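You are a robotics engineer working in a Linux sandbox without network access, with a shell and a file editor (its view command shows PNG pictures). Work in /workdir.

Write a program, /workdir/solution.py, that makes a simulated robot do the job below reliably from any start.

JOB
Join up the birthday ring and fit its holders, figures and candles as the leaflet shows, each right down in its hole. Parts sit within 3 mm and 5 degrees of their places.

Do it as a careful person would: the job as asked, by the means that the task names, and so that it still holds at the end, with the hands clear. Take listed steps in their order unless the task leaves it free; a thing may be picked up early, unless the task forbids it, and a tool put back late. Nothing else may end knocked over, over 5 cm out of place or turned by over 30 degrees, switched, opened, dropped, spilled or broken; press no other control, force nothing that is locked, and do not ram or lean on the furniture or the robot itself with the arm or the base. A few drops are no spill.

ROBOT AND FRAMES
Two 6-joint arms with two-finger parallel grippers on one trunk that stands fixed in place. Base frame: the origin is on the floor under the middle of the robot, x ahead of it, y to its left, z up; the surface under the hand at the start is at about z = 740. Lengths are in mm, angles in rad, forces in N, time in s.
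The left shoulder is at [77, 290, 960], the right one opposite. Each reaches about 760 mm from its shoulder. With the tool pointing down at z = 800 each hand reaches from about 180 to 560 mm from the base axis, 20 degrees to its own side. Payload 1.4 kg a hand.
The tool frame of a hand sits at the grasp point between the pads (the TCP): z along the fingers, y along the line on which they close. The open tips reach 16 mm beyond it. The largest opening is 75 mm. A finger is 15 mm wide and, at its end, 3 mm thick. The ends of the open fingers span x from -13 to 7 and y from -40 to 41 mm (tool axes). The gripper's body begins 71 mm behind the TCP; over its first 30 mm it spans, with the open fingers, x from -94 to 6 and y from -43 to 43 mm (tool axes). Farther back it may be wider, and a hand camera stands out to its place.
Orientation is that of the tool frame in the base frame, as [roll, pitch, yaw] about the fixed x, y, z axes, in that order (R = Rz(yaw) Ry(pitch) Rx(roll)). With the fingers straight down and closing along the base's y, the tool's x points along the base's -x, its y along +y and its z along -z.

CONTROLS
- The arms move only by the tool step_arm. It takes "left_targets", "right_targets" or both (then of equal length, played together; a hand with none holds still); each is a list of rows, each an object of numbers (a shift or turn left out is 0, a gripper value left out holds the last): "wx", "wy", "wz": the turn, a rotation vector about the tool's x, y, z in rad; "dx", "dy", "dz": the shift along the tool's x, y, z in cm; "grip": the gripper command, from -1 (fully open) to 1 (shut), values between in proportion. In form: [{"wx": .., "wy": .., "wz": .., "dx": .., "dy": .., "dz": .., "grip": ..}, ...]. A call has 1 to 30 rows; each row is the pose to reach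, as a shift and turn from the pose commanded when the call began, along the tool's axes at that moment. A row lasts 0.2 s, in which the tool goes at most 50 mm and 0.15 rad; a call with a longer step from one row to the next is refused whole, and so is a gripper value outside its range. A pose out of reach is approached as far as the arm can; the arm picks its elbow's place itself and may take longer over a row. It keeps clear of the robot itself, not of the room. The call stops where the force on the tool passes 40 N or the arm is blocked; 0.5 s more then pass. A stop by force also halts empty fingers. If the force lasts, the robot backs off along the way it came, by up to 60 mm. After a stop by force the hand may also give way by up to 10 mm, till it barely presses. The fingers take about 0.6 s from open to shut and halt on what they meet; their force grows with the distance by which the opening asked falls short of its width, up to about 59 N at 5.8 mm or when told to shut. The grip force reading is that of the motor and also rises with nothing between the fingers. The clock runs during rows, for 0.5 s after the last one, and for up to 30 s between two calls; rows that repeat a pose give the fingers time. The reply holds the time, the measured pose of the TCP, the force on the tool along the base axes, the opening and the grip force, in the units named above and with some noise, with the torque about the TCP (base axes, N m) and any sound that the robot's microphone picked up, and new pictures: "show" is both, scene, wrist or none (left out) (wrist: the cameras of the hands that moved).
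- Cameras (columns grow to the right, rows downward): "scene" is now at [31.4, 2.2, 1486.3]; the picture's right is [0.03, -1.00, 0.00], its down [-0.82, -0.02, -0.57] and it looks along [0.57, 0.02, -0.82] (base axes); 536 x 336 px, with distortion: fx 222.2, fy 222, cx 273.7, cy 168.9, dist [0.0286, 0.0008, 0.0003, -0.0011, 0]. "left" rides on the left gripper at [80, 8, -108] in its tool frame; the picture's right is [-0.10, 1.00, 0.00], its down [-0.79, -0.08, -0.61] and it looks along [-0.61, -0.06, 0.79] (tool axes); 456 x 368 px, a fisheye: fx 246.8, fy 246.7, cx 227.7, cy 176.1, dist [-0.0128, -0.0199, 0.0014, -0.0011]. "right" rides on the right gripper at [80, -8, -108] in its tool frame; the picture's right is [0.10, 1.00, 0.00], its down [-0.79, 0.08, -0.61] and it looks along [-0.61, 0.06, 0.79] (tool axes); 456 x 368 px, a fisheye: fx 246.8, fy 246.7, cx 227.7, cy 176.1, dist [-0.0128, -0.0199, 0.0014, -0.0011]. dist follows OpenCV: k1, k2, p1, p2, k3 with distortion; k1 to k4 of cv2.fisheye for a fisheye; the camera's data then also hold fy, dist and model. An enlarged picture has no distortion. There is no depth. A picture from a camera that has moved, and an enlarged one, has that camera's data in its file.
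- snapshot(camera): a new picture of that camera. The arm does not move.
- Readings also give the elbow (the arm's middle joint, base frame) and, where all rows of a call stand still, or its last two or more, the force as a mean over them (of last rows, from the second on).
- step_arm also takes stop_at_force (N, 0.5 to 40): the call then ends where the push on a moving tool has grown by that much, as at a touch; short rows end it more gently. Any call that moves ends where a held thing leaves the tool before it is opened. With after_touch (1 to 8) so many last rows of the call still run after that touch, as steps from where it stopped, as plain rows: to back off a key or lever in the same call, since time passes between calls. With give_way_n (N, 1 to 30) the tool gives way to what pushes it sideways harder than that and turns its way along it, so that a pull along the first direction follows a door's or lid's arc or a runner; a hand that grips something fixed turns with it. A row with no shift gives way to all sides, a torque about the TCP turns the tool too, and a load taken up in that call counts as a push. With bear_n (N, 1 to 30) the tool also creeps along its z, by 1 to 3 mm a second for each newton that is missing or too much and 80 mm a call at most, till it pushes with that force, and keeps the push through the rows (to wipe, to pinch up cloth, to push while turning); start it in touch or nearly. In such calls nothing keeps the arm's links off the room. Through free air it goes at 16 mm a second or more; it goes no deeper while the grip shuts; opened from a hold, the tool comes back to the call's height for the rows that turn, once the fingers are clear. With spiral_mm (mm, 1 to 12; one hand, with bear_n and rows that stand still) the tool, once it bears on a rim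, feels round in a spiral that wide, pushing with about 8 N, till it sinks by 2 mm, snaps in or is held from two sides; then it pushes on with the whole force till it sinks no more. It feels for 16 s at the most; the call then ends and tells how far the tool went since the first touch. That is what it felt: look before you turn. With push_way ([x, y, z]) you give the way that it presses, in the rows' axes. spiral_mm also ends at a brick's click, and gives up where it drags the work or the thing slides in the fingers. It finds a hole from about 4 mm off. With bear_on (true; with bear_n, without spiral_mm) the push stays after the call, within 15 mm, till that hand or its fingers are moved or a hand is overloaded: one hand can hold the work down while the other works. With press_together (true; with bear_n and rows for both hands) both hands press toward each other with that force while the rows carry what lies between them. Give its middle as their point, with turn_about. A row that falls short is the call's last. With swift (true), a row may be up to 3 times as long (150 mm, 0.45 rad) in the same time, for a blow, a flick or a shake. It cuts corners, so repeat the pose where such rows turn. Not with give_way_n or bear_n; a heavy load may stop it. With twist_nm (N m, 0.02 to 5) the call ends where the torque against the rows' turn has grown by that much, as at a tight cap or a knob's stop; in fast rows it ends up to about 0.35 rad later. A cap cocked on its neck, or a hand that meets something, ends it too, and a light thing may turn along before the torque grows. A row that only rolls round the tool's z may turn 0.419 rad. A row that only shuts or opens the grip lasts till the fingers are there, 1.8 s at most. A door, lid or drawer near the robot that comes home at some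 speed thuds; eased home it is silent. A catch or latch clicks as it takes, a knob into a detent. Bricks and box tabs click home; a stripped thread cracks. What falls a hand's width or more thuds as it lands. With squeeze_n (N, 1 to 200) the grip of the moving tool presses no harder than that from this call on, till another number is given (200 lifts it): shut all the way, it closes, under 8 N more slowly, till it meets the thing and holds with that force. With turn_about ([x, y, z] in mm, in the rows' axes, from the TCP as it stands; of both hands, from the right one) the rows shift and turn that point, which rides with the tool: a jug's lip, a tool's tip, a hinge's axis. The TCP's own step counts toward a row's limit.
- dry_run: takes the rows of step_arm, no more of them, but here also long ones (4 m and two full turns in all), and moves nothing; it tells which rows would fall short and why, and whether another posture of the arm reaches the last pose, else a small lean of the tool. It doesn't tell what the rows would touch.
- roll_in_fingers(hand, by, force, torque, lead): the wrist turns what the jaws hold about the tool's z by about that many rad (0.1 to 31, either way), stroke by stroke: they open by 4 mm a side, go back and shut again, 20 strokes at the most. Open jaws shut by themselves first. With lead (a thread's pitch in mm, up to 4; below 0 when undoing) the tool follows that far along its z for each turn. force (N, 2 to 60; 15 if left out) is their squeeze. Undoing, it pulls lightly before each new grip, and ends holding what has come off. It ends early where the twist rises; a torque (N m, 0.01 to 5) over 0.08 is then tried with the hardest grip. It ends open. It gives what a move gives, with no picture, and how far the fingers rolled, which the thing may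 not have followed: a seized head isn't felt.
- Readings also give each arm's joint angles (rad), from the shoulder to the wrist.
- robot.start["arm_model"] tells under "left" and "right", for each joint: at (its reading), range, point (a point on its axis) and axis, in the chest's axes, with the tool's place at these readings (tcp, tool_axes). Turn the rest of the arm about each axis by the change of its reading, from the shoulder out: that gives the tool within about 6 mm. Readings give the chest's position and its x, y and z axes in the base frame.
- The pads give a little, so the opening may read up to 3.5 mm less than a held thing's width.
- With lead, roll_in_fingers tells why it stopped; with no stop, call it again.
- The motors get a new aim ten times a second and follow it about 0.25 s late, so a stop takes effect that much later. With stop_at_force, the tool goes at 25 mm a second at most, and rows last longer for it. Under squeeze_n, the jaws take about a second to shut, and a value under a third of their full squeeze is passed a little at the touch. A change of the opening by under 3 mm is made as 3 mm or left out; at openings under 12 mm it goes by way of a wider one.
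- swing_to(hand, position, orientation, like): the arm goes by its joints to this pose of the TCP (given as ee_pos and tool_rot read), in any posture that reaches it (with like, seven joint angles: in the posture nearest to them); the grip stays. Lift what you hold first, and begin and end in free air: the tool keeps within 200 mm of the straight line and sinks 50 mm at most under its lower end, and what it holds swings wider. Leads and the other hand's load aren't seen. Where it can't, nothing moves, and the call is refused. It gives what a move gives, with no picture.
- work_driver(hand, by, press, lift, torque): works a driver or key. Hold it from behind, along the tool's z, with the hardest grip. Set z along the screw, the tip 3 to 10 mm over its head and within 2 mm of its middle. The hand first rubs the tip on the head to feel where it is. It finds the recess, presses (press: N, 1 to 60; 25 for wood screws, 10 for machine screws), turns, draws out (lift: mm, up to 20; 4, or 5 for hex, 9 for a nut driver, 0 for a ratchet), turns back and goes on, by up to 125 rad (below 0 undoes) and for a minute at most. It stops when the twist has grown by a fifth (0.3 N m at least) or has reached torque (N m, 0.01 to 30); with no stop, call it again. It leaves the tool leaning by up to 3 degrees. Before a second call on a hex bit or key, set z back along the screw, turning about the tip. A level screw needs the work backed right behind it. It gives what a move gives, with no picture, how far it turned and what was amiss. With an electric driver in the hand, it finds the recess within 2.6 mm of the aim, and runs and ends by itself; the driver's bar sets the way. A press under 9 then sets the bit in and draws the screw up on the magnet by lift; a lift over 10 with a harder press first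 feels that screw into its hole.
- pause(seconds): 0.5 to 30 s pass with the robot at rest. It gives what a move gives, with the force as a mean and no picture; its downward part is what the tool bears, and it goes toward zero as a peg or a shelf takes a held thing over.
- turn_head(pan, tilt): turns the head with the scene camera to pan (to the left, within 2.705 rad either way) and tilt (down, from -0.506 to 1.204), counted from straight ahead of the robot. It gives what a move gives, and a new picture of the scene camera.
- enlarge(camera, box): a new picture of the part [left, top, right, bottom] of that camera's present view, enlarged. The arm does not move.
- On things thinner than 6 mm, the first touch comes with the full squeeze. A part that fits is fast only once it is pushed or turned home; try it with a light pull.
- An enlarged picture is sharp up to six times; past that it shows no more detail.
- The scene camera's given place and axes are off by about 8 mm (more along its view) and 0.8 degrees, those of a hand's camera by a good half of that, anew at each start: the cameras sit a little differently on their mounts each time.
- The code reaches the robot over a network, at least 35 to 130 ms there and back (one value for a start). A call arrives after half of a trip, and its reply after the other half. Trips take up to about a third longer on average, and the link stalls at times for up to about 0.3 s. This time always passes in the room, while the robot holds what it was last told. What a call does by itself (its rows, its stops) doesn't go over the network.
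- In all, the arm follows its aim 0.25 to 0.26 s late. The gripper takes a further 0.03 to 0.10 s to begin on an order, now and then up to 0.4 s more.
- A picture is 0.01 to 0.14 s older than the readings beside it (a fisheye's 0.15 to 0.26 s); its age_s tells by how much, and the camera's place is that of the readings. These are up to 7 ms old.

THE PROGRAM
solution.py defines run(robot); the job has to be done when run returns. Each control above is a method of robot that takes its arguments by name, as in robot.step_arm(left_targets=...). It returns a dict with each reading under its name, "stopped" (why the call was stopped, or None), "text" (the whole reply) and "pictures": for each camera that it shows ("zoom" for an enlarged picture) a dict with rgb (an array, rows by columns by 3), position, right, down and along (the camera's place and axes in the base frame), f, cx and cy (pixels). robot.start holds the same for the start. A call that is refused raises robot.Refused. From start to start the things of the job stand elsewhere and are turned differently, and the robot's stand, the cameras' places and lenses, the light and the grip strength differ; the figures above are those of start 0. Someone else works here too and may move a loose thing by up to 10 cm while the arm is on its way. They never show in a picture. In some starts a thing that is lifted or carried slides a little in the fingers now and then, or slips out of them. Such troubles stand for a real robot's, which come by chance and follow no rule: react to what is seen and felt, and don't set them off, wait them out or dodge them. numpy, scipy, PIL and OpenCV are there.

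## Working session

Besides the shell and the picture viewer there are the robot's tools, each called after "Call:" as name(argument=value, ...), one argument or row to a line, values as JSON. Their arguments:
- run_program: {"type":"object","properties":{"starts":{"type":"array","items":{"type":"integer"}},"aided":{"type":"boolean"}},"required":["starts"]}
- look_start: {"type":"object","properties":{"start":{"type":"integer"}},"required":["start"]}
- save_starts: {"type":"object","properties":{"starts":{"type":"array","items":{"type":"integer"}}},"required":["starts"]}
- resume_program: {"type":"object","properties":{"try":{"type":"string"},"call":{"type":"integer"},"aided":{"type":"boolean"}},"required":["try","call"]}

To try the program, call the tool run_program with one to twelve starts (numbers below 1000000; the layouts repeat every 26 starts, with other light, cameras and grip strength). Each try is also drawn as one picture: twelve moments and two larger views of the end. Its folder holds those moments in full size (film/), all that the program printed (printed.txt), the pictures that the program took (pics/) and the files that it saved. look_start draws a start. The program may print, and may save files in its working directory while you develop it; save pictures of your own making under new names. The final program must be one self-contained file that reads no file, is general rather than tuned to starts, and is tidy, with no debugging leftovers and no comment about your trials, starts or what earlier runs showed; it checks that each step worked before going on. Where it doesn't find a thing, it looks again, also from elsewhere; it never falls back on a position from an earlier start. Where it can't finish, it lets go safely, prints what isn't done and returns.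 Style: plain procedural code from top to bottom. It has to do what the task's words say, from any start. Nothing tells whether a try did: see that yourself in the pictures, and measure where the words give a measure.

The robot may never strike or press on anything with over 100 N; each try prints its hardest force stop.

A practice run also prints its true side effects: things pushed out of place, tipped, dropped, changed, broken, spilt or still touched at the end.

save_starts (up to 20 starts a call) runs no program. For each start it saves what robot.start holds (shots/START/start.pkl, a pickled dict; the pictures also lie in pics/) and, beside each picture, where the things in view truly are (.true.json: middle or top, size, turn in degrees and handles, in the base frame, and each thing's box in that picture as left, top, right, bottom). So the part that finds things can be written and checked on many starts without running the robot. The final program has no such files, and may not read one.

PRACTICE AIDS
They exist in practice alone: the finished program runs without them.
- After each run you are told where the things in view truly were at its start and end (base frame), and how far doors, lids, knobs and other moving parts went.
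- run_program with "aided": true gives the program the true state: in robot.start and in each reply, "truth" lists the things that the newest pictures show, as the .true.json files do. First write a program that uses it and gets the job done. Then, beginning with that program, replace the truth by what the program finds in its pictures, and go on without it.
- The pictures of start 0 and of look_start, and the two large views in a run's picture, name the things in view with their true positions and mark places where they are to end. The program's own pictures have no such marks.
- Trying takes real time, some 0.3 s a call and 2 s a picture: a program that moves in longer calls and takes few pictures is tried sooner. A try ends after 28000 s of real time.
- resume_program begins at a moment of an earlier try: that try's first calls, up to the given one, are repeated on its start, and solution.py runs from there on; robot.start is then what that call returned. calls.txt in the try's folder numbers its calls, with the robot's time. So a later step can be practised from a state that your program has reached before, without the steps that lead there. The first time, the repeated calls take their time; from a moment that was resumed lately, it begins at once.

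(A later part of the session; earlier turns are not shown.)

```bash
cd /workdir && cat src/p0*.py src/p1*.py
```

```text
"""Joins the birthday ring and fits its holders, figures and candles.

The head camera maps the table. Each part is then measured with the hand's camera, picked up,
measured again in the fingers, steered over its hole, lowered, and checked.
Poses are 4 x 4 matrices in the base frame; lengths are in mm.
"""
import cv2
import numpy as np
from scipy.optimize import least_squares
from scipy.spatial import ConvexHull
from scipy.spatial.transform import Rotation

# ---------------------------------------------------------------- the kit

TABLE_Z = 740.0
BOARD_Z = 748.0
PIECES = ("blue", "orange", "pink")
FIGURE_OF = {"blue": "toadstool", "orange": "fir", "pink": "pear"}
COUNTS = {"blue": 1, "orange": 1, "pink": 1, "toadstool": 1, "fir": 1, "pear": 1, "candle": 6, "holder": 6}
RACKS = {"candle rack": (-100, -60, -20, 20, 60, 100), "figure rack": (-75, 0, 75)}
RING_RADIUS = 90.0
RING_HEIGHT = 20.0
PEG_LENGTH = {"holder": 12.0, "toadstool": 11.0, "fir": 11.0, "pear": 11.0, "candle": 12.0}

# Turned parts: (radius, height) from the foot upwards.
PROFILES = {
    "holder": [(0, 0), (6.45, 0), (7.6, 1.2), (7.6, 12), (13.5, 12), (15, 15), (9.2, 13), (9.2, 25),
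               (7.55, 25), (6.7, 22), (6.7, 13), (0, 13)],
    "toadstool": [(0, 0), (7.6, 0), (7.6, 11), (11, 11), (11.5, 14.6), (8.5, 34), (17.9, 36.7), (19.5, 38.8),
                  (18.3, 46.3), (13, 53.8), (5.6, 57.1), (0, 58)],
    "fir": [(0, 0), (7.5, 0), (7.5, 11), (9.85, 11), (9.85, 17.5), (17.6, 18.3), (17.6, 21.1), (10.8, 35),
            (14.7, 35), (14.7, 37.8), (7.1, 50.5), (10.7, 50.7), (10.7, 53.5), (0.9, 69.5), (0, 69.5)],
    "pear": [(0, 0), (7.6, 0), (7.6, 11), (11.6, 11), (16.7, 15.8), (18.7, 24.7), (16.3, 34.8), (10.1, 45.1),
             (8.1, 53.1), (4.2, 58.1), (1.6, 58.1), (1.8, 66.3), (0, 66.3)],
    "candle": [(0, 0), (5.7, 0), (6, 0.6), (6, 73.3), (2, 82.3), (0.6, 82.3), (0.6, 87.5), (0, 87.5)],
}
CREASES = {"holder": (4, 5, 7, 8)}

# All that is known in a run: the robot, its last reply, the arms, the board and the things.
state = {}


# ---------------------------------------------------------------- poses

def frame(rotation, position):
    pose = np.eye(4)
    pose[:3, :3], pose[:3, 3] = rotation, position
    return pose


def shift(x, y, z):
    return frame(np.eye(3), (x, y, z))


def turn(axis, degrees):
    c, s = np.cos(np.radians(degrees)), np.sin(np.radians(degrees))
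    i, j = {"x": (1, 2), "y": (2, 0), "z": (0, 1)}[axis]
    pose = np.eye(4)
    pose[i, i], pose[i, j], pose[j, i], pose[j, j] = c, -s, s, c
    return pose


def inverse(pose):
    return np.linalg.inv(pose)


def apply(pose, points):
    return np.asarray(points, float) @ pose[:3, :3].T + pose[:3, 3]


def nudge(pose, step):
    """The pose turned about its own origin by step[:3] and shifted by step[3:]."""
    return frame(Rotation.from_rotvec(step[:3]).as_matrix() @ pose[:3, :3], pose[:3, 3] + step[3:])


def between(a, b):
    """The step that nudges a into b."""
    return np.r_[Rotation.from_matrix(b[:3, :3] @ a[:3, :3].T).as_rotvec(), b[:3, 3] - a[:3, 3]]


def unit(vectors):
    return vectors / (np.linalg.norm(vectors, axis=-1, keepdims=True) + 1e-12)


def bearing(vector):
    return np.degrees(np.arctan2(vector[1], vector[0]))


def lean(pose):
    """Degrees between the pose's z and the vertical."""
    return np.degrees(np.arccos(np.clip(pose[2, 2], -1, 1)))


def spread(tilt, yaw, flat, height):
    """Covariance of a pose from its errors in degrees and mm."""
    return np.diag(np.r_[np.radians([tilt, tilt, yaw]), flat, flat, height] ** 2)


# ---------------------------------------------------------------- shapes

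def arc(centre, radius, start, end, count=40):
    angles = np.radians(np.linspace(start, end, count))
    return np.add(centre, radius * np.c_[np.cos(angles), np.sin(angles)])


def piece_loops():
    """A ring piece about the ring's centre: its socket lies at -60 degrees, its knob at +60."""
    knob = np.vstack([[(113.37, -0.22), (95.26, -0.22)], arc((90, 10.48), 8.0, -48.9, 228.9),
                      [(84.74, -0.22), (66.33, -0.22)]]) @ turn("z", 60)[:2, :2].T
    socket = np.vstack([[(66.33, 0.22), (84.02, 0.22)], arc((90, 10.43), 8.79, 227.1, -47.1),
                        [(95.98, 0.22), (113.37, 0.22)]]) @ turn("z", -60)[:2, :2].T
    rim = np.vstack([arc((0, 0), 113.37, -59, 59, 90), knob, arc((0, 0), 66.33, 59, -59, 60), socket])
    return [rim] + [arc(RING_RADIUS * turn("z", angle)[:2, 0], 8.62, 360, 0) for angle in (-40, 0, 40)]


def plank_loops(depth, length, holes=(), radius=0.0):
    rim = np.array([(1, -1), (1, 1), (-1, 1), (-1, -1)]) * (depth / 2, length / 2)
    return [rim] + [arc((0, y), radius, 360, 0) for y in holes]


def distance_field(loops, cell):
    """Signed distance to a figure given by its rim and its holes, on a grid."""
    corner = loops[0].min(0) - 30
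    solid = np.zeros(((loops[0].max(0) + 30 - corner) / cell).astype(int)[::-1], np.uint8)
    cv2.fillPoly(solid, [np.round((loop - corner) / cell * 16).astype(np.int32) for loop in loops], 1, shift=4)
    field = cv2.distanceTransform(1 - solid, cv2.DIST_L2, 5) - cv2.distanceTransform(solid, cv2.DIST_L2, 5) + solid
    return {"field": field * cell, "corner": corner, "cell": cell}


def along_loop(loop, step):
    """Evenly spaced points on a closed line, with its direction at each."""
    sides = np.roll(loop, -1, 0) - loop
    lengths = np.linalg.norm(sides, axis=1)
    ends = np.cumsum(lengths)
    at = np.arange(step / 2, ends[-1], step)
    index = np.searchsorted(ends, at)
    return loop[index] + unit(sides[index]) * (at - ends[index] + lengths[index])[:, None], unit(sides[index])


def flat_shape(loops, height, cell=0.5):
    low, high = loops[0].min(0), loops[0].max(0)
    rim = along_loop(loops[0], 8)[0]
    return {"loops": loops, "height": height, "centre": np.r_[(low + high) / 2, height / 2],
            "reach": np.linalg.norm(np.r_[high - low, height]) / 2,
            "skin": np.vstack([np.c_[rim, np.full(len(rim), z)] for z in (0, height)]),
            **distance_field(loops, cell)}


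def turned_shape(profile):
    profile = np.array(profile, float)
    height = profile[:, 1].max()
    section = np.vstack([profile, profile[::-1] * (-1, 1)])
    line = np.vstack([profile, along_loop(profile, 8)[0]])
    return {"profile": profile, "section": section, "height": height, "centre": np.array([0, 0, height / 2]),
            "reach": np.hypot(profile[:, 0], profile[:, 1] - height / 2).max(),
            "skin": np.vstack([np.c_[arc((0, 0), r, 0, 330, 12), np.full(12, z)] for r, z in line if r > 1]),
            **distance_field([section], 0.2)}


SHAPES = {kind: turned_shape(profile) for kind, profile in PROFILES.items()}
SHAPES.update(dict.fromkeys(PIECES, flat_shape(piece_loops(), RING_HEIGHT, 0.25)))
SHAPES["candle rack"] = flat_shape(plank_loops(36.2, 240, RACKS["candle rack"], 7.35), 15.6)
SHAPES["figure rack"] = flat_shape(plank_loops(35.8, 200, RACKS["figure rack"], 8.5), 11.7)


def distance(kind, pose, points):
    """Signed distance of points from a thing's surface."""
    shape = SHAPES[kind]
    local = apply(inverse(pose), points)
    if "profile" in shape:
        plane = np.stack([np.hypot(local[..., 0], local[..., 1]), local[..., 2]], -1)
    else:
        plane = local[..., :2]
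    cells = (plane - shape["corner"]) / shape["cell"]
    inside = np.clip(cells, 0, np.array(shape["field"].shape[::-1]) - 1)
    index = np.rint(inside).astype(int)
    gap = shape["field"][index[..., 1], index[..., 0]] + np.abs(cells - inside).max(-1) * shape["cell"]
    if "profile" in shape:
        return gap
    rise = np.abs(local[..., 2] - shape["height"] / 2) - shape["height"] / 2
    return np.hypot(np.maximum(gap, 0), np.maximum(rise, 0)) + np.minimum(np.maximum(gap, rise), 0)


def middle(kind, pose):
    return apply(pose, SHAPES[kind]["centre"])


def lowest(kind, pose):
    return apply(pose, SHAPES[kind]["skin"])[:, 2].min()


def resting_tilts(kind):
    """The tilts at which a turned part lies still on level ground."""
    shape = SHAPES[kind]
    heights = np.arange(0.25, shape["height"], 0.5)
    radii = np.arange(0.25, 20, 0.5)
    grid = np.stack(np.meshgrid(radii, [0], heights, indexing="ij"), -1).reshape(-1, 3)
    weight = (distance(kind, np.eye(4), grid) < 0) * grid[:, 0]
    balance = np.array([0, weight @ grid[:, 2] / weight.sum()])
    hull = shape["section"][ConvexHull(shape["section"]).vertices]
    tilts = []
    for a, b in zip(hull, np.roll(hull, -1, 0)):
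        side = b - a
        if a[0] + b[0] > -1e-6 and 1 < (balance - a) @ unit(side) < np.linalg.norm(side) - 1:
            tilts.append(abs(bearing(side)))
    return sorted(tilts)


RESTING_TILTS = {kind: resting_tilts(kind) for kind in PROFILES}


def resting_pose(kind, place, tilt, yaw):
    """A thing with its middle over place[:2] and its lowest point at the height place[2]."""
    pose = turn("z", yaw) @ turn("y", tilt)
    centre = middle(kind, pose)
    return shift(place[0] - centre[0], place[1] - centre[1], place[2] - lowest(kind, pose)) @ pose


# The gripper in the tool frame, as convex blocks. A finger's y counts from its pad outwards.
FINGER_BLOCKS = [
    [(6.5, 0, 15.7), (6.5, 3, 15.7), (-6, 0, 15.7), (-6, 3, 15.7),
     (6.5, 1, -11), (6.5, 7.6, -11), (-30, 1, -11), (-30, 7, -11)],
    [(6.5, 1, -11), (6.5, 7.6, -11), (-30, 1, -11), (-30, 7, -11),
     (6.5, 3, -55), (6.5, 25, -55), (-70, 3, -55), (-70, 25, -55)],
    [(x, y, z) for x, z in ((6.5, -55), (-70, -50), (-94, -58), (-94, -71), (6.5, -71)) for y in (3, 25)],
]
BODY_BLOCKS = [
    [(x, y, z) for x in (-94, 6.5) for y in (-43, 43) for z in (-71, -101)],
    [(x, y, z) for x in (-76, -12) for y in (-32, 32) for z in (-101, -200)],
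    [(x, y, z) for x in (-12, 80) for y in (-12, 12) for z in (-117, -127)],
    [(x, y, z) for x, z in ((89, -101), (71, -115), (85, -133), (103, -119)) for y in (-19, 19)],
]


def convex_block(corners, step):
    """The bounding planes of a convex block, and points on its faces."""
    corners = np.array(corners, float)
    hull = ConvexHull(corners)
    points = []
    for a, b, c in corners[hull.simplices]:
        count = int(max(np.linalg.norm(a - b), np.linalg.norm(b - c), np.linalg.norm(a - c)) / step) + 1
        points += [a + (b - a) * i / count + (c - a) * j / count
                   for i in range(count + 1) for j in range(count + 1 - i)]
    points = np.vstack([corners, points])
    kept = np.unique(np.floor(points / step), axis=0, return_index=True)[1]
    return hull.equations, np.vstack([corners, points[kept]])


FINGER = [convex_block(block, step) for block, step in zip(FINGER_BLOCKS, (5, 9, 14))]
BODY = [convex_block(block, step) for block, step in zip(BODY_BLOCKS, (16, 30, 12, 12))]
FINGER_SKIN = np.vstack([points for _, points in FINGER])
BODY_SKIN = np.vstack([points for _, points in BODY])


def finger_skin(opening):
    finger = FINGER_SKIN + (0, opening / 2, 0)
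    return np.vstack([finger, finger * (1, -1, 1)])


def gripper_distance(tool, opening, points):
    """Signed distance of points from the fingers and the body behind them."""
    local = apply(inverse(tool), points)
    gap = (local @ BODY[0][0][:, :3].T + BODY[0][0][:, 3]).max(-1)
    local[..., 1] = np.abs(local[..., 1]) - opening / 2
    for planes, _ in FINGER:
        gap = np.minimum(gap, (local @ planes[:, :3].T + planes[:, 3]).max(-1))
    return gap


# ---------------------------------------------------------------- seeing
# A view is a pinhole picture: image, f, centre (pixels) and pose (x right, y down, z ahead).

RAY_STEPS = np.r_[1:30:1.0, 30:150:3.0]


def project(view, points):
    local = apply(inverse(view["pose"]), points)
    return view["centre"] + view["f"] * local[..., :2] / np.maximum(local[..., 2:], 1)


def on_level(view, pixels, height):
    """Where the rays of pixels meet the level at that height."""
    plane = (np.asarray(pixels, float) - view["centre"]) / view["f"]
    rays = np.concatenate([plane, np.ones_like(plane[..., :1])], -1) @ view["pose"][:3, :3].T
    eye = view["pose"][:3, 3]
    return eye + rays * (height - eye[2]) / np.minimum(rays[..., 2:], -0.05)


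def in_picture(view, pixels, border=3):
    return ((pixels >= border) & (pixels < np.array(view["image"].shape[1::-1]) - 1 - border)).all(-1)


def pixels_per_mm(view, point):
    return view["f"] / max(apply(inverse(view["pose"]), point)[2], 30)


def sample(image, pixels):
    pixels = pixels.astype(np.float32)
    return cv2.remap(image, pixels[..., 0], pixels[..., 1], cv2.INTER_LINEAR, borderMode=cv2.BORDER_REPLICATE)


def turned_edges(kind, eye, step):
    """Points and directions of a turned part's contours and creases, seen from eye in its own frame."""
    profile = SHAPES[kind]["profile"]
    sides = np.diff(profile, axis=0)
    normals = unit(sides)[:, ::-1] * (1, -1)
    sway = normals[:, 0] * np.hypot(eye[0], eye[1])
    facing = normals[:, 1] * (eye[2] - profile[:-1, 1]) - normals[:, 0] * profile[:-1, 0]
    rows = []
    for i, side in enumerate(sides):
        if sway[i] > abs(facing[i]):
            count = max(1, round(np.linalg.norm(side) / step))
            line = profile[i] + side * ((np.arange(count) + 0.5) / count)[:, None]
            for angle in np.arccos(-facing[i] / sway[i]) * np.array([-1, 1]):
                rows.append(np.c_[line, np.tile((angle, side[0], 0, side[1]), (count, 1))])
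        if i:
            count = max(4, round(2 * np.pi * profile[i, 0] / step))
            angles = (np.arange(count) + 0.5) * 2 * np.pi / count
            below, above = (sway[j] * np.cos(angles) + facing[j] > 0 for j in (i - 1, i))
            convex = sides[i - 1] @ normals[i] > 0
            angles = angles[(below != above) & convex | below & above & (i in CREASES.get(kind, ()))]
            rows.append(np.c_[np.tile(profile[i], (len(angles), 1)), angles, np.tile((0, 1, 0), (len(angles), 1))])
    r, z, angle, out, around, up = np.vstack(rows).T
    c, s = np.cos(angle + np.arctan2(eye[1], eye[0])), np.sin(angle + np.arctan2(eye[1], eye[0]))
    return np.c_[r * c, r * s, z], unit(np.c_[out * c - around * s, out * s + around * c, up])


def flat_edges(kind, eye, step):
    """Points and directions of a flat part's upper edges and of the lower ones that face the eye."""
    shape = SHAPES[kind]
    rows = []
    for i, loop in enumerate(shape["loops"]):
        line, way = along_loop(loop, step)
        rows.append(np.c_[line, np.full(len(line), shape["height"]), way])
        if i == 0:
            front = ((eye[:2] - line) * way[:, ::-1] * (1, -1)).sum(1) > 0.2 * eye[2]
            rows.append(np.c_[line, np.zeros(len(line)), way][front])
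    rows = np.vstack(rows)
    return rows[:, :3], np.c_[rows[:, 3:], np.zeros(len(rows))]


def unhidden(points, eye, things, gripper=None):
    """Which points the eye sees past the things and past the gripper (tool pose, opening)."""
    rays = unit(eye - points)
    steps = np.minimum(RAY_STEPS, np.linalg.norm(eye - points, axis=1)[:, None] - 15)
    path = points[:, None] + rays[:, None] * steps[..., None]
    seen = np.ones(len(points), bool)
    for thing in things:
        offset = middle(thing["kind"], thing["pose"]) - points
        near = seen & (np.linalg.norm(np.cross(offset, rays), axis=1) < SHAPES[thing["kind"]]["reach"] + 2)
        if near.any():
            seen[near] = distance(thing["kind"], thing["pose"], path[near]).min(1) > thing.get("halo", -0.35)
    if gripper is not None and seen.any():
        depths = np.minimum(np.arange(60, 190, 2.5), np.linalg.norm(eye - points[seen], axis=1)[:, None] - 1)
        seen[seen] = gripper_distance(*gripper, eye - rays[seen][:, None] * depths[..., None]).min(1) > 1.5
    return seen


def outline(view, kind, pose, others=(), spacing=3.0):
    """The edges of a thing that show in the view, in the thing's own frame."""
    eye = view["pose"][:3, 3]
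    step = max(0.5, spacing / pixels_per_mm(view, middle(kind, pose)))
    edges = turned_edges if kind in PROFILES else flat_edges
    points, ways = edges(kind, apply(inverse(pose), eye), step)
    inside = in_picture(view, project(view, apply(pose, points)), -40)
    points, ways = points[inside], ways[inside]
    seen = unhidden(apply(pose, points), eye, [{"kind": kind, "pose": pose}, *others], view.get("gripper"))
    return points[seen], ways[seen]


def edge_pixels(view, pose, points, ways):
    pixels = project(view, apply(pose, points))
    tangents = unit(project(view, apply(pose, points + 0.1 * ways)) - pixels)
    return pixels, tangents[:, ::-1] * (-1, 1)


def nearest_edges(image, pixels, normals, span):
    """For each pixel: how far along its normal the best edge lies, and how strong it is."""
    offsets = np.arange(-span - 1, span + 1.01, 0.5)
    line = pixels[:, None] + offsets[:, None] * normals[:, None]
    across = normals[:, None, ::-1] * (1, -1)
    strips = [sample(image, line + side * across) for side in (-1, 0, 1)]
    strip = sum(strips) / 3
    slope = np.linalg.norm(strip[:, 2:] - strip[:, :-2], axis=2)
    sideways = np.linalg.norm(strips[0] - strips[2], axis=2)[:, 1:-1] / 2
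    peak = (slope[:, 1:-1] >= slope[:, :-2]) & (slope[:, 1:-1] >= slope[:, 2:])
    strength = np.maximum(slope - 1.5 * sideways, 0)[:, 1:-1] * peak
    best = (np.sqrt(strength) * np.exp(-(offsets[2:-2] / span) ** 2)).argmax(1)
    rows = np.arange(len(best))
    a, b, c = (slope[rows, best + k] for k in range(3))
    return offsets[best + 2] + 0.25 * np.clip((a - c) / np.minimum(a - 2 * b + c, -1e-6), -2, 2), strength[rows, best]


def fit_edges(view, pose, points, ways, prior, covariance, spans):
    """Moves a pose till its edges lie on the picture's. Gives pose, information and share of edges found."""
    stiffness = np.linalg.inv(covariance)
    information, found = np.zeros((6, 6)), 0.0
    for span in spans:
        pixels, normals = edge_pixels(view, pose, points, ways)
        inside = in_picture(view, pixels)
        if inside.sum() < 12:
            return pose, information, 0.0
        pixels, normals, local = pixels[inside], normals[inside], points[inside]
        offsets, strength = nearest_edges(view["image"], pixels, normals, span)
        targets = pixels + offsets[:, None] * normals
        noise = max(0.35, 0.09 * pixels_per_mm(view, apply(pose, local.mean(0))))
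        for _ in range(3):
            world = apply(pose, local)
            seen = apply(inverse(view["pose"]), world)
            plane = seen[:, :2] / seen[:, 2:]
            errors = ((targets - view["centre"] - view["f"] * plane) * normals).sum(1)
            pull = (np.c_[normals, -(normals * plane).sum(1)] * view["f"] / seen[:, 2:]) @ view["pose"][:3, :3].T
            jacobian = np.c_[np.cross(world - pose[:3, 3], pull), pull]
            weights = strength / (strength + 5) / (1 + (errors / max(1.5 * noise, span / 4)) ** 2)
            weights *= min(1, 60 / len(local)) / noise ** 2
            information = jacobian.T @ (jacobian * weights[:, None])
            wish = jacobian.T @ (weights * errors) + stiffness @ between(pose, prior)
            pose = nudge(pose, np.linalg.solve(information + stiffness, wish))
        found = np.mean(np.minimum(strength / 5, 1) * (np.abs(errors) < max(1.0, 2.5 * noise)))
    return pose, information, found


def edge_maps(view, scale):
    """The picture's edges, shrunk by scale, in twelve layers by direction."""
    if scale not in view.setdefault("maps", {}):
        image = cv2.GaussianBlur(view["image"], (0, 0), 0.5 * scale)[::scale, ::scale]
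        gx, gy = cv2.Sobel(image, -1, 1, 0) / 8, cv2.Sobel(image, -1, 0, 1) / 8
        xx, xy, yy = (gx * gx).sum(2), (gx * gy).sum(2), (gy * gy).sum(2)
        power = xx + yy + 1e-6
        strength = power / (power + 25)
        view["maps"][scale] = np.array([
            cv2.GaussianBlur((((np.cos(a) ** 2 * xx + np.sin(2 * a) * xy + np.sin(a) ** 2 * yy) / power) ** 6
                              * strength).astype(np.float32), (0, 0), 0.8) for a in np.arange(12) * np.pi / 12])
    return view["maps"][scale]


def slide(maps, layers, pixels, reach):
    """The mean of the maps under a pattern of pixels, for every shift of it within reach."""
    total = np.zeros((2 * reach + 1, 2 * reach + 1), np.float32)
    height, width = maps.shape[1:]
    for layer, (u, v) in zip(layers, np.rint(pixels).astype(int) - reach):
        left, top = max(u, 0), max(v, 0)
        right, bottom = min(u + 2 * reach + 1, width), min(v + 2 * reach + 1, height)
        if left < right and top < bottom:
            total[top - v:bottom - v, left - u:right - u] += maps[layer, top:bottom, left:right]
    return total / max(len(pixels), 1)


def best_shifts(view, pixels, normals, reach, count, tint=None):
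    """The shifts within reach (pixels) at which a pattern of edges, and of tinted spots, matches best."""
    scale = int(np.clip(np.ptp(pixels, axis=0).max() / 70, 1, 4))
    layers = np.rint(np.arctan2(normals[:, 1], normals[:, 0]) / np.pi * 12).astype(int) % 12
    cells = int(reach / scale) + 1
    every = len(pixels) // 150 + 1
    scores = slide(edge_maps(view, scale), layers[::every], pixels[::every] / scale, cells)
    if tint is not None:
        mask, spots = tint
        scores *= 0.3 + slide(mask[None, ::scale, ::scale], [0] * len(spots), spots / scale, cells)
    v, u = np.nonzero(scores >= cv2.dilate(scores, np.ones((5, 5))))
    order = np.argsort(-scores[v, u])[:count]
    return [(scores[v[i], u[i]], (np.array([u[i], v[i]]) - cells) * scale) for i in order]


def shifted_in_view(view, kind, pose, pixels, covariance):
    """The likeliest shift of a thing that moves its image by so many pixels."""
    centre = middle(kind, pose)
    slope = (project(view, centre + np.eye(3)) - project(view, centre)).T
    room = covariance[3:, 3:]
    return shift(*room @ slope.T @ np.linalg.solve(slope @ room @ slope.T, pixels)) @ pose


def refine(view, kind, pose, prior, covariance, others=(), span=6):
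    """Fits a thing that is already near its image. Gives pose, information and share of edges found."""
    for spans in (np.geomspace(span, 4, 2 + int(span / 5)), (3, 2, 2)):
        points, ways = outline(view, kind, pose, others)
        pose, information, found = fit_edges(view, pose, points, ways, prior, covariance, spans)
    return pose, information, found


def measure(view, kind, prior, covariance, others=(), reach=10.0):
    """Seeks a thing within reach (mm) of its prior pose. Gives pose, information and share of edges found."""
    points, ways = outline(view, kind, prior, others)
    inside = in_picture(view, project(view, apply(prior, points)))
    if inside.sum() < 12:
        return prior, np.zeros((6, 6)), 0.0
    points, ways = points[inside], ways[inside]
    centre = apply(prior, points.mean(0))
    scale, ray = pixels_per_mm(view, centre), unit(centre - view["pose"][:3, 3])
    depth = 0.7 * np.sqrt(ray @ covariance[3:, 3:] @ ray)
    starts = []
    for guess in (shift(*way * depth * ray) @ prior for way in ((0, -1, 1) if depth > 2 else (0,))):
        starts += [(score, shifted_in_view(view, kind, guess, offset, covariance))
                   for score, offset in best_shifts(view, *edge_pixels(view, guess, points, ways), reach * scale, 3)]
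    fits = []
    for _, start in sorted(starts, key=lambda start: -start[0])[:4]:
        for span in (np.clip(2 * scale, 4, 12), np.clip(6 * scale, 8, 20)):
            fits.append(refine(view, kind, start, prior, covariance, others, span))
            if fits[-1][2] > 0.85:
                return fits[-1]
    return max(fits, key=lambda fit: fit[2])


def mosaic(views, f=1000.0):
    """Joins views that share one eye and direction, evening out their exposures."""
    spans = [(np.array([(0, 0), view["image"].shape[1::-1]]) - view["centre"]) / view["f"] * f for view in views]
    low, high = np.min(spans, (0, 1)), np.max(spans, (0, 1))
    size = tuple((high - low).astype(int))
    image = np.zeros(size[::-1] + (3,), np.float32)
    depth = np.zeros(size[::-1], np.float32)
    for view in views:
        zoom = f / view["f"]
        warp = np.c_[np.eye(2) * zoom, -low - zoom * view["centre"]]
        tile = cv2.warpAffine(view["image"], warp, size, flags=cv2.INTER_CUBIC, borderMode=cv2.BORDER_REPLICATE)
        inner = cv2.erode(cv2.warpAffine(np.full(view["image"].shape[:2], 255, np.uint8), warp, size) // 255,
                          np.ones((5, 5)), borderValue=0)
        weight = np.minimum(cv2.distanceTransform(inner, cv2.DIST_L2, 3), 12) * view["f"] ** 4 / f ** 4
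        shared = (weight > 0) & (depth > 0) & (tile.max(2) < 220)
        if shared.sum() > 200:
            tile *= np.median(image[shared] / (tile[shared] + 0.5), axis=0)
        depth += weight
        image += (tile - image) * (weight / np.maximum(depth, 1e-9))[..., None]
    return {"image": image, "f": f, "centre": -low, "pose": views[0]["pose"]}
```

```bash
cd /workdir && cat src/p2*.py src/p3*.py
```

```text
# ---------------------------------------------------------------- finding things
# A thing is a dict: kind, pose, and the pose's covariance as "error".

# Least and greatest hue, least saturation, and least brightness relative to the picture's median.
TINTS = {"blue": (180, 235, 0.2, 0.6), "orange": (24, 66, 0.2, 1.15), "pink": (280, 368, 0.05, 1.15),
         "toadstool": (345, 371, 0.4, 0.4), "fir": (90, 160, 0.25, 0.2), "pear": (40, 66, 0.45, 0.6),
         "candle": (28, 64, 0.2, 0.6), "holder": (27, 72, 0.15, 0.4), "board": (4, 27, 0.24, 0.4)}
# The heights between which a turned part shows its tint.
TINTED = {"toadstool": (38, 55), "fir": (20, 58), "pear": (15, 48), "candle": (24, 74), "holder": (0, 25)}
# Heights at which a part's lowest point can come to rest.
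LEVELS = np.r_[TABLE_Z, BOARD_Z + np.array([0, 8, 11.7, 15.6, 20])]
# The share of a thing's edges that has to show.
GOOD_MATCH = 0.55


def tint_mask(view, kind):
    if "hsv" not in view:
        view["hsv"] = cv2.cvtColor(np.maximum(view["image"], 0), cv2.COLOR_RGB2HSV)
        view["hsv"][..., 2] /= np.median(view["hsv"][..., 2][view["hsv"][..., 2] > 1])
    hue, saturation, value = np.moveaxis(view["hsv"], -1, 0)
    low, high, pale, dark = TINTS[kind]
    mask = ((hue - low) % 360 < high - low) & (saturation > pale) & (value > dark)
    if kind == "pink":
        mask |= (saturation < 0.13) & (value > 1.35)
    return mask.astype(np.float32)


def tint_spots(kind):
    if kind in TINTED:
        skin, (low, high) = SHAPES[kind]["skin"], TINTED[kind]
        return skin[(skin[:, 2] >= low) & (skin[:, 2] <= high)][::5] * (0.8, 0.8, 1)
    return np.vstack([np.c_[arc((0, 0), radius, -55, 55, 10), np.full(10, RING_HEIGHT)] for radius in (73, 107)])


def quality(view, mask, kind, pose, found, others):
    """How well edges and tint bear out a fitted pose, from 0 to 1."""
    spots = apply(pose, tint_spots(kind))
    spots = spots[unhidden(spots, view["pose"][:3, 3], others) & in_picture(view, project(view, spots))]
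    if len(spots) < 3:
        return 0.0
    return found * min(1.0, 0.4 + sample(mask, project(view, spots)[None]).mean())


def on_board(points):
    """Points in the board's frame, and their distance from its rim (below 0 inside)."""
    local = apply(inverse(state["board"]), points)
    return local, (np.abs(local[..., :2]) - state["board size"] / 2).max(-1)


def ground_gap(points):
    """Signed distance of points from the table and the board."""
    points = np.asarray(points, float)
    return np.minimum(points[..., 2] - TABLE_Z, np.maximum(on_board(points)[1], points[..., 2] - BOARD_Z))


def thing_gap(points, things):
    """Signed distance of points from the nearest of the things; far things are left out."""
    gap = np.full(len(points), 50.0)
    for thing in things:
        near = np.linalg.norm(points - middle(thing["kind"], thing["pose"]), axis=1) < SHAPES[thing["kind"]]["reach"] + 25
        if near.any():
            gap[near] = np.minimum(gap[near], distance(thing["kind"], thing["pose"], points[near]))
    return gap


def skin_of(thing):
    return apply(thing["pose"], SHAPES[thing["kind"]]["skin"])


def settled(view, kind, pose, others):
    """Slides a pose along the line of sight to the lowest level at which it is clear of all else."""
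    eye, centre = view["pose"][:3, 3], middle(kind, pose)
    for level in LEVELS:
        moved = shift(*(eye - centre) * (level - lowest(kind, pose)) / (eye[2] - centre[2])) @ pose
        skin = apply(moved, SHAPES[kind]["skin"])
        if min(ground_gap(skin).min(), thing_gap(skin, others).min()) > -2.2:
            return moved
    return None


def search_spots(view, mask, kind, known):
    """Points that cover the tinted patches near the board which no small known part explains."""
    shape = SHAPES[kind]
    scale = view["f"] / (view["pose"][2, 3] - BOARD_Z)
    cell = int(scale * (12 if kind in PROFILES else 24))
    share = cv2.blur(mask, (cell // 2, cell // 2))[::cell // 2, ::cell // 2]
    v, u = np.nonzero(share > 0.5)
    pixels = np.c_[u, v][np.argsort(-share[v, u], kind="stable")] * (cell // 2)
    points = on_level(view, pixels, BOARD_Z + (15 if kind in PROFILES else shape["height"]))
    local, outside = on_board(points)
    wanted = (outside < 200) & (local[:, 0] < state["board size"][0] / 2 + shape["reach"])
    wanted &= local[:, 0] > -state["board size"][0] / 2 - 50
    small = [dict(thing, halo=2.5) for thing in known if thing["kind"] in PROFILES]
    pixels = pixels[wanted][unhidden(points[wanted], view["pose"][:3, 3], small)]
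    spots = []
    for pixel in pixels:
        if all(np.abs(pixel - spot).max() > cell for spot in spots):
            spots.append(pixel)
    return spots, 1.3 * cell


def search(view, kind, tilts, known):
    """Seeks a kind anywhere in the view, resting at one of the tilts. Gives (quality, pose), best first.

    After failures it asks for a better match, lest they came from a false sighting.
    """
    shape = SHAPES[kind]
    mask = tint_mask(view, kind)
    spots, reach = search_spots(view, mask, kind, known)
    if kind in PROFILES and any(tilts):
        view = dict(view, image=np.dstack([view["image"], 120 * cv2.GaussianBlur(mask, (0, 0), 1)]), maps={})
    turns = np.arange(0, 360, min(420 / shape["reach"], 15))
    attitudes = [resting_pose(kind, (0, 0, BOARD_Z), tilt, yaw) for tilt in tilts
                 for yaw in ([0] if kind in PROFILES and tilt % 180 == 0 else turns)]
    hits = []
    for spot in spots:
        tried = []
        for attitude in attitudes:
            anchor = apply(attitude, tint_spots(kind).mean(0))
            pose = shift(*on_level(view, spot, anchor[2]) - anchor) @ attitude
            if kind in PROFILES:
                points, ways = outline(view, kind, pose, spacing=2.0)
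            else:
                points, ways = flat_edges(kind, apply(inverse(pose), view["pose"][:3, 3]), 8.0)
            if len(points) > 12:
                tint = mask, project(view, apply(pose, tint_spots(kind)))
                tried += [(score, offset, pose) for score, offset
                          in best_shifts(view, *edge_pixels(view, pose, points, ways), reach, 1, tint)]
        hits += sorted(tried, key=lambda hit: -hit[0])[:3 if kind in PIECES else 5]
    results = []
    for _, offset, pose in sorted(hits, key=lambda hit: -hit[0])[:12 + 5 * COUNTS[kind]]:
        error = spread(*((8, 6, 8, 12) if kind in PIECES else (1, 3, 8, 1) if lean(pose) < 1 else (8, 12, 8, 1)))
        pose = shifted_in_view(view, kind, pose, offset, spread(1, 1, 1, 0.01))
        if kind in PROFILES:
            pose = settled(view, kind, pose, [thing for thing in known if thing["kind"] not in PROFILES])
        if pose is not None:
            pose, _, found = refine(view, kind, pose, pose, error, known, 5)
            if kind in PIECES and 0.4 < found < 0.9:
                pose, _, found = refine(view, kind, pose, pose, error, known, 8)
            results.append((quality(view, mask, kind, pose, found, known), pose))
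    least = GOOD_MATCH + (0.1 if kind in PIECES else 0.03 * min(len(state["failed tools"]), 4))
    return sorted((result for result in results if result[0] > least), key=lambda result: -result[0])


def lies_flat(kind, pose):
    return kind in PIECES and lean(pose) < 3 and abs(middle(kind, pose)[2] - BOARD_Z - RING_HEIGHT / 2) < 5


def laid_flat(kind, pose):
    return resting_pose(kind, (*middle(kind, pose)[:2], BOARD_Z), 0, bearing(pose[:3, 0]))


def sighted(view, kind, pose):
    """A thing as one view places it: less sure along the line of sight than across it."""
    ray = unit(middle(kind, pose) - view["pose"][:3, 3])
    if lies_flat(kind, pose):
        pose = shift(*ray * (BOARD_Z + RING_HEIGHT / 2 - middle(kind, pose)[2]) / ray[2]) @ pose
        return {"kind": kind, "pose": laid_flat(kind, pose), "error": spread(0.05, 0.4, 1, 0.1)}
    error = spread(1.5 if lean(pose) < 8 or kind in PIECES else 8, 1 if kind in PIECES else 8, 1, 1)
    error[3:, 3:] += 4 * np.outer(ray, ray)
    return {"kind": kind, "pose": pose, "error": error}


def of_kind(kind, things=None):
    return [thing for thing in (state["things"] if things is None else things) if thing["kind"] == kind]


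def is_new(kind, pose, things):
    """Whether a pose is not just another sight of one of the things."""
    apart = [np.linalg.norm(middle(kind, pose) - middle(kind, thing["pose"])) for thing in of_kind(kind, things)]
    return all(gap > (11 if kind == "candle" else 20) for gap in apart)


def confirm(view, kind, pose, others):
    """The thing, if the view shows one at about that pose."""
    error = spread(3, 2, 4, 3) if kind in PIECES else spread(1.5 if lean(pose) < 8 else 6, 6, 3, 0.5)
    pose, _, found = measure(view, kind, pose, error, others, 5)
    if quality(view, tint_mask(view, kind), kind, pose, found, others) < GOOD_MATCH:
        return None
    return sighted(view, kind, pose)


def seats(kind, things=None):
    """Where the leaflet puts parts of this kind, given where the parts that take them are."""
    if kind in PIECES:
        return [blue["pose"] @ turn("z", 120 * PIECES.index(kind)) for blue in of_kind("blue", things)]
    if kind == "candle":
        holders = [holder for holder in of_kind("holder", things) if is_seated(holder, things)]
        return [holder["pose"] @ shift(0, 0, 25 - PEG_LENGTH[kind]) for holder in holders]
    depth = shift(RING_RADIUS, 0, RING_HEIGHT - PEG_LENGTH[kind])
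    return [piece["pose"] @ turn("z", angle) @ depth for name in PIECES for piece in of_kind(name, things)
            for angle in ((-40, 40) if kind == "holder" else (0,) * (FIGURE_OF[name] == kind))]


def joint_errors(pose, other, ends=(-60, 60)):
    """How far a piece's knob and socket lie from where they would lie at the other pose."""
    points = [apply(turn("z", end), (RING_RADIUS, 10.45, RING_HEIGHT / 2)) for end in ends]
    return apply(pose, points) - apply(other, points)


def sits_at(kind, pose, seat):
    if kind in PIECES:
        errors = joint_errors(pose, seat)
        return np.linalg.norm(errors[:, :2], axis=1).max() < 12 and np.abs(errors[:, 2]).max() < 5
    error = pose[:3, 3] - seat[:3, 3]
    return np.hypot(error[0], error[1]) < 4 and abs(error[2]) < 5 and lean(inverse(seat) @ pose) < 9


def is_seated(thing, things=None):
    return any(sits_at(thing["kind"], thing["pose"], seat) for seat in seats(thing["kind"], things))


def place_in_rack(view, thing, others):
    """Measures a part anew if it stands in a rack or lies on one."""
    racks = [other for other in others if other["kind"] in RACKS]
    foot = thing["pose"][:3, 3]
    for hole in (rack["pose"] @ shift(0, y, 0) for rack in racks for y in RACKS[rack["kind"]]):
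        if np.linalg.norm(np.cross(hole[:3, 3] - foot, unit(view["pose"][:3, 3] - foot))) < 14 and lean(thing["pose"]) < 12:
            thing.update(confirm(view, thing["kind"], hole, others) or {})
    if thing_gap(skin_of(thing), racks).min() < -4:
        pose = settled(view, thing["kind"], thing["pose"], racks)
        thing["pose"] = thing["pose"] if pose is None else pose


def find_rack(view, kind, things):
    """A rack, sought under the parts that may stand in it. Gives a list that holds it, or an empty one."""
    family = ("candle",) if kind == "candle rack" else FIGURE_OF.values()
    feet = [thing["pose"][:2, 3] for thing in things if thing["kind"] in family and lean(thing["pose"]) < 12]
    poses = [frame(state["board"][:3, :3], (*foot, BOARD_Z)) @ shift(0, -y, 0) for foot in feet for y in RACKS[kind]]
    fits = [measure(view, kind, pose, spread(0.1, 2, 4, 0.1), things, 6) for pose in poses]
    pose, _, found = max(fits, key=lambda fit: fit[2], default=(None, None, 0))
    return [sighted(view, kind, pose)] if found > GOOD_MATCH else []


def take_stock(view, expected):
    """All things that the view shows: those expected first, then those in their seats, then the rest."""
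    things = [thing for thing in expected if thing["kind"] in RACKS or thing is state["held"]]
    for rank, (kind, count) in enumerate(COUNTS.items()):
        later = [thing for thing in expected if thing["kind"] in list(COUNTS)[rank + 1:]]
        for pose in [thing["pose"] for thing in of_kind(kind, expected)] + seats(kind, things + later):
            thing = is_new(kind, pose, things) and confirm(view, kind, pose, things + later)
            if thing and len(of_kind(kind, things)) < count and is_new(kind, thing["pose"], things):
                things.append(thing)
        tilts = RESTING_TILTS.get(kind, [0])
        for some in (tilts[:1], tilts[1:]):
            if some and len(of_kind(kind, things)) < count:
                for _, pose in search(view, kind, some, things):
                    if len(of_kind(kind, things)) < count and is_new(kind, pose, things):
                        things.append(sighted(view, kind, pose))
    for kind in RACKS:
        things += [] if of_kind(kind, things) else find_rack(view, kind, things)
    for thing in things:
        if thing["kind"] in PROFILES and thing is not state["held"]:
            place_in_rack(view, thing, [other for other in things if other is not thing])
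    return things


def find_board(view):
    """Sets the board's pose and size, and the stretch behind it where the leaflet stands."""
    grid = np.stack(np.meshgrid(np.arange(100, 800, 2.0), np.arange(-450, 900, 2.0), [BOARD_Z]), -1)[:, :, 0]
    brown = (sample(tint_mask(view, "board"), project(view, grid)) > 0.5).astype(np.uint8)
    brown = cv2.morphologyEx(brown, cv2.MORPH_OPEN, np.ones((11, 11)))
    rims = cv2.findContours(brown, cv2.RETR_EXTERNAL, cv2.CHAIN_APPROX_SIMPLE)[0]
    if not rims:
        return False
    rim = max(rims, key=cv2.contourArea)[:, 0]
    centre, size, angle = cv2.minAreaRect(grid[rim[:, 1], rim[:, 0], :2].astype(np.float32))
    state["board"] = shift(*centre, BOARD_Z) @ turn("z", (angle + 45) % 90 - 45)
    state["board size"] = np.sort(size) + 2.0
    behind = np.stack(np.meshgrid(state["board size"][0] / 2 + np.arange(30, 90, 2.0), np.arange(-500, 500, 5.0), [0]),
                      -1)[:, :, 0]
    hsv = sample(view["hsv"], project(view, apply(state["board"], behind)))
    white = behind[((hsv[..., 1] < 0.2) & (hsv[..., 2] > 1.3)).mean(1) > 0.3, 0, 1]
    state["leaflet"] = (white.min() - 10, white.max() + 10) if len(white) else (-500, 500)
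    return True


def head_correction(view, pieces):
    """The correction of the head camera's pose that lays the pieces flat on the board."""
    sights = []
    for piece in pieces:
        pose = refine(view, piece["kind"], piece["pose"], piece["pose"], spread(10, 5, 30, 30))[0]
        sights.append(inverse(view["pose"]) @ pose @ shift(74, 0, 0))

    def errors(step):
        poses = [nudge(view["pose"], step) @ sight for sight in sights]
        flat = np.array([np.r_[pose[:2, 2] / 0.005, (pose[2, 3] - BOARD_Z) / 0.7] for pose in poses])
        return np.r_[step / np.r_[[0.014] * 3, 8, 8, 10], (flat / (1 + (flat ** 2).sum(1)[:, None] / soft) ** 0.4).ravel()]

    step = np.zeros(6)
    for soft in (3000, 100, 9):
        step = least_squares(errors, step, x_scale=[0.01] * 3 + [5] * 3).x
    return nudge(view["pose"], step) @ inverse(view["pose"])


# ---------------------------------------------------------------- the arms
# Joint angles are in degrees. An arm's "fit" holds what its readings leave out: six joint offsets,
# the sag of four joints for each N m, and the shift of the shoulder. Its "drift" is the rest of the
# error near the place where its camera last looked.

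SIDES = {"left": 1, "right": -1}
JOINT_AXES = "zyyyxz"
LINKS = np.array([(20, 0, 0), (0, 0, 264), (-60, 0, 245), (0, 0, 74), (0, 0, 0), (44, 0, 166.25)])
JOINT_LIMITS = np.array([(-140, -88, 22, -87.5, -87.5, -117.5), (140, 118, 174.5, 87.5, 87.5, 117.5)])
USUAL_FIT = np.array([0, -0.8, 0, 0, 0, 0, 0.1, 0.2, 0.4, 0.6, 0, 0, 0])
FIT_SPREAD = np.array([1.5, 2.5, 2.5, 2.5, 2, 2, 0.15, 0.2, 0.7, 1.0, 10, 10, 4])
JOINT_PLAY = spread(0.3, 0.3, 1.5, 1.0)


def shoulder(hand):
    return np.array([60.0, 300.0 * SIDES[hand], 960.0])


def joint_frames(hand, angles):
    """A frame at each joint, and last the tool's."""
    poses = [shift(*shoulder(hand))]
    for axis, angle, link in zip(JOINT_AXES, angles, LINKS):
        poses.append(poses[-1] @ turn(axis, angle) @ shift(*link))
    return poses


def joint_angles(hand, tools):
    """The angles that reach one or many tool poses; out of reach, the elbow is straight."""
    rotation = tools[..., :3, :3]
    wrist = tools[..., :3, 3] - rotation @ LINKS[5] - shoulder(hand)
    swing = np.arctan2(wrist[..., 1], wrist[..., 0])
    c, s = np.cos(swing)[..., None], np.sin(swing)[..., None]
    ahead, aside = c * rotation[..., 0, :] + s * rotation[..., 1, :], c * rotation[..., 1, :] - s * rotation[..., 0, :]
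    pitch = np.arctan2(ahead[..., 2], rotation[..., 2, 2]) % (2 * np.pi)
    out = np.hypot(wrist[..., 0], wrist[..., 1]) - LINKS[0, 0] - LINKS[3, 2] * np.sin(pitch)
    up = wrist[..., 2] - LINKS[3, 2] * np.cos(pitch)
    upper, lower = LINKS[1, 2], np.linalg.norm(LINKS[2])
    cosine = np.clip((out ** 2 + up ** 2 - upper ** 2 - lower ** 2) / (2 * upper * lower), -1, 1)
    lift = np.arctan2(out, up) - np.arctan2(lower * np.sqrt(1 - cosine ** 2), upper + lower * cosine)
    elbow = np.arccos(cosine) - np.arctan2(LINKS[2, 0], LINKS[2, 2])
    return np.degrees(np.stack([swing, lift, elbow, pitch - lift - elbow, -np.arcsin(np.clip(aside[..., 2], -1, 1)),
                                np.arctan2(aside[..., 0], aside[..., 1])], -1))


def bending(hand, angles, fit):
    """How far the joints truly stand from their readings."""
    poses = joint_frames(hand, angles)
    at = [pose[:3, 3] for pose in poses]
    masses = np.array([1.3, 1.0, 0.45, 1.0])
    centres = np.array([(at[1] + at[2]) / 2, (at[2] + at[3]) / 2, at[4], apply(poses[6], (-44, 0, -100))])
    torques = []
    for joint in range(1, 5):
        lever = masses[joint - 1:] @ (centres[joint - 1:] - at[joint]) * 9.81e-3
        axis = poses[joint][:3, "xyz".index(JOINT_AXES[joint])]
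        torques.append(lever[0] * axis[1] - lever[1] * axis[0])
    return fit[:6] + np.r_[0, fit[6:10] * torques, 0]


def fitted_tool(hand, angles, fit):
    return shift(*fit[10:]) @ joint_frames(hand, angles + bending(hand, angles, fit))[-1]


def tool_at(hand, angles):
    """Where the tool truly is at these readings."""
    return state[hand]["drift"] @ fitted_tool(hand, angles, state[hand]["fit"])


def angles_for(hand, tool):
    """The readings at which the tool truly is at that pose, or as near as the joints allow."""
    fit = state[hand]["fit"]
    angles = true = joint_angles(hand, shift(*-fit[10:]) @ inverse(state[hand]["drift"]) @ tool)
    for _ in range(3):
        angles = true - bending(hand, angles, fit)
    overstretch = max(JOINT_LIMITS[0, 2] - angles[2], 0)
    return np.clip(angles + overstretch * np.array([0, -0.5, 1, -0.5, 0, 0]), *JOINT_LIMITS)


def read_tool(hand):
    reply = state["reply"]
    return frame(Rotation.from_euler("xyz", reply[hand + "_tool_rot"]).as_matrix(), reply[hand + "_ee_pos"])


def true_tool(hand):
    return tool_at(hand, joint_angles(hand, read_tool(hand)))


def opening_of(hand):
    return state["reply"][hand + "_width"]


def pointing(heading, tilt):
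    """The tool pointing down, tipped by tilt towards heading, its camera behind."""
    return turn("z", heading) @ turn("y", 180 - tilt)


def raised(pose, height):
    return shift(0, 0, height) @ pose
```

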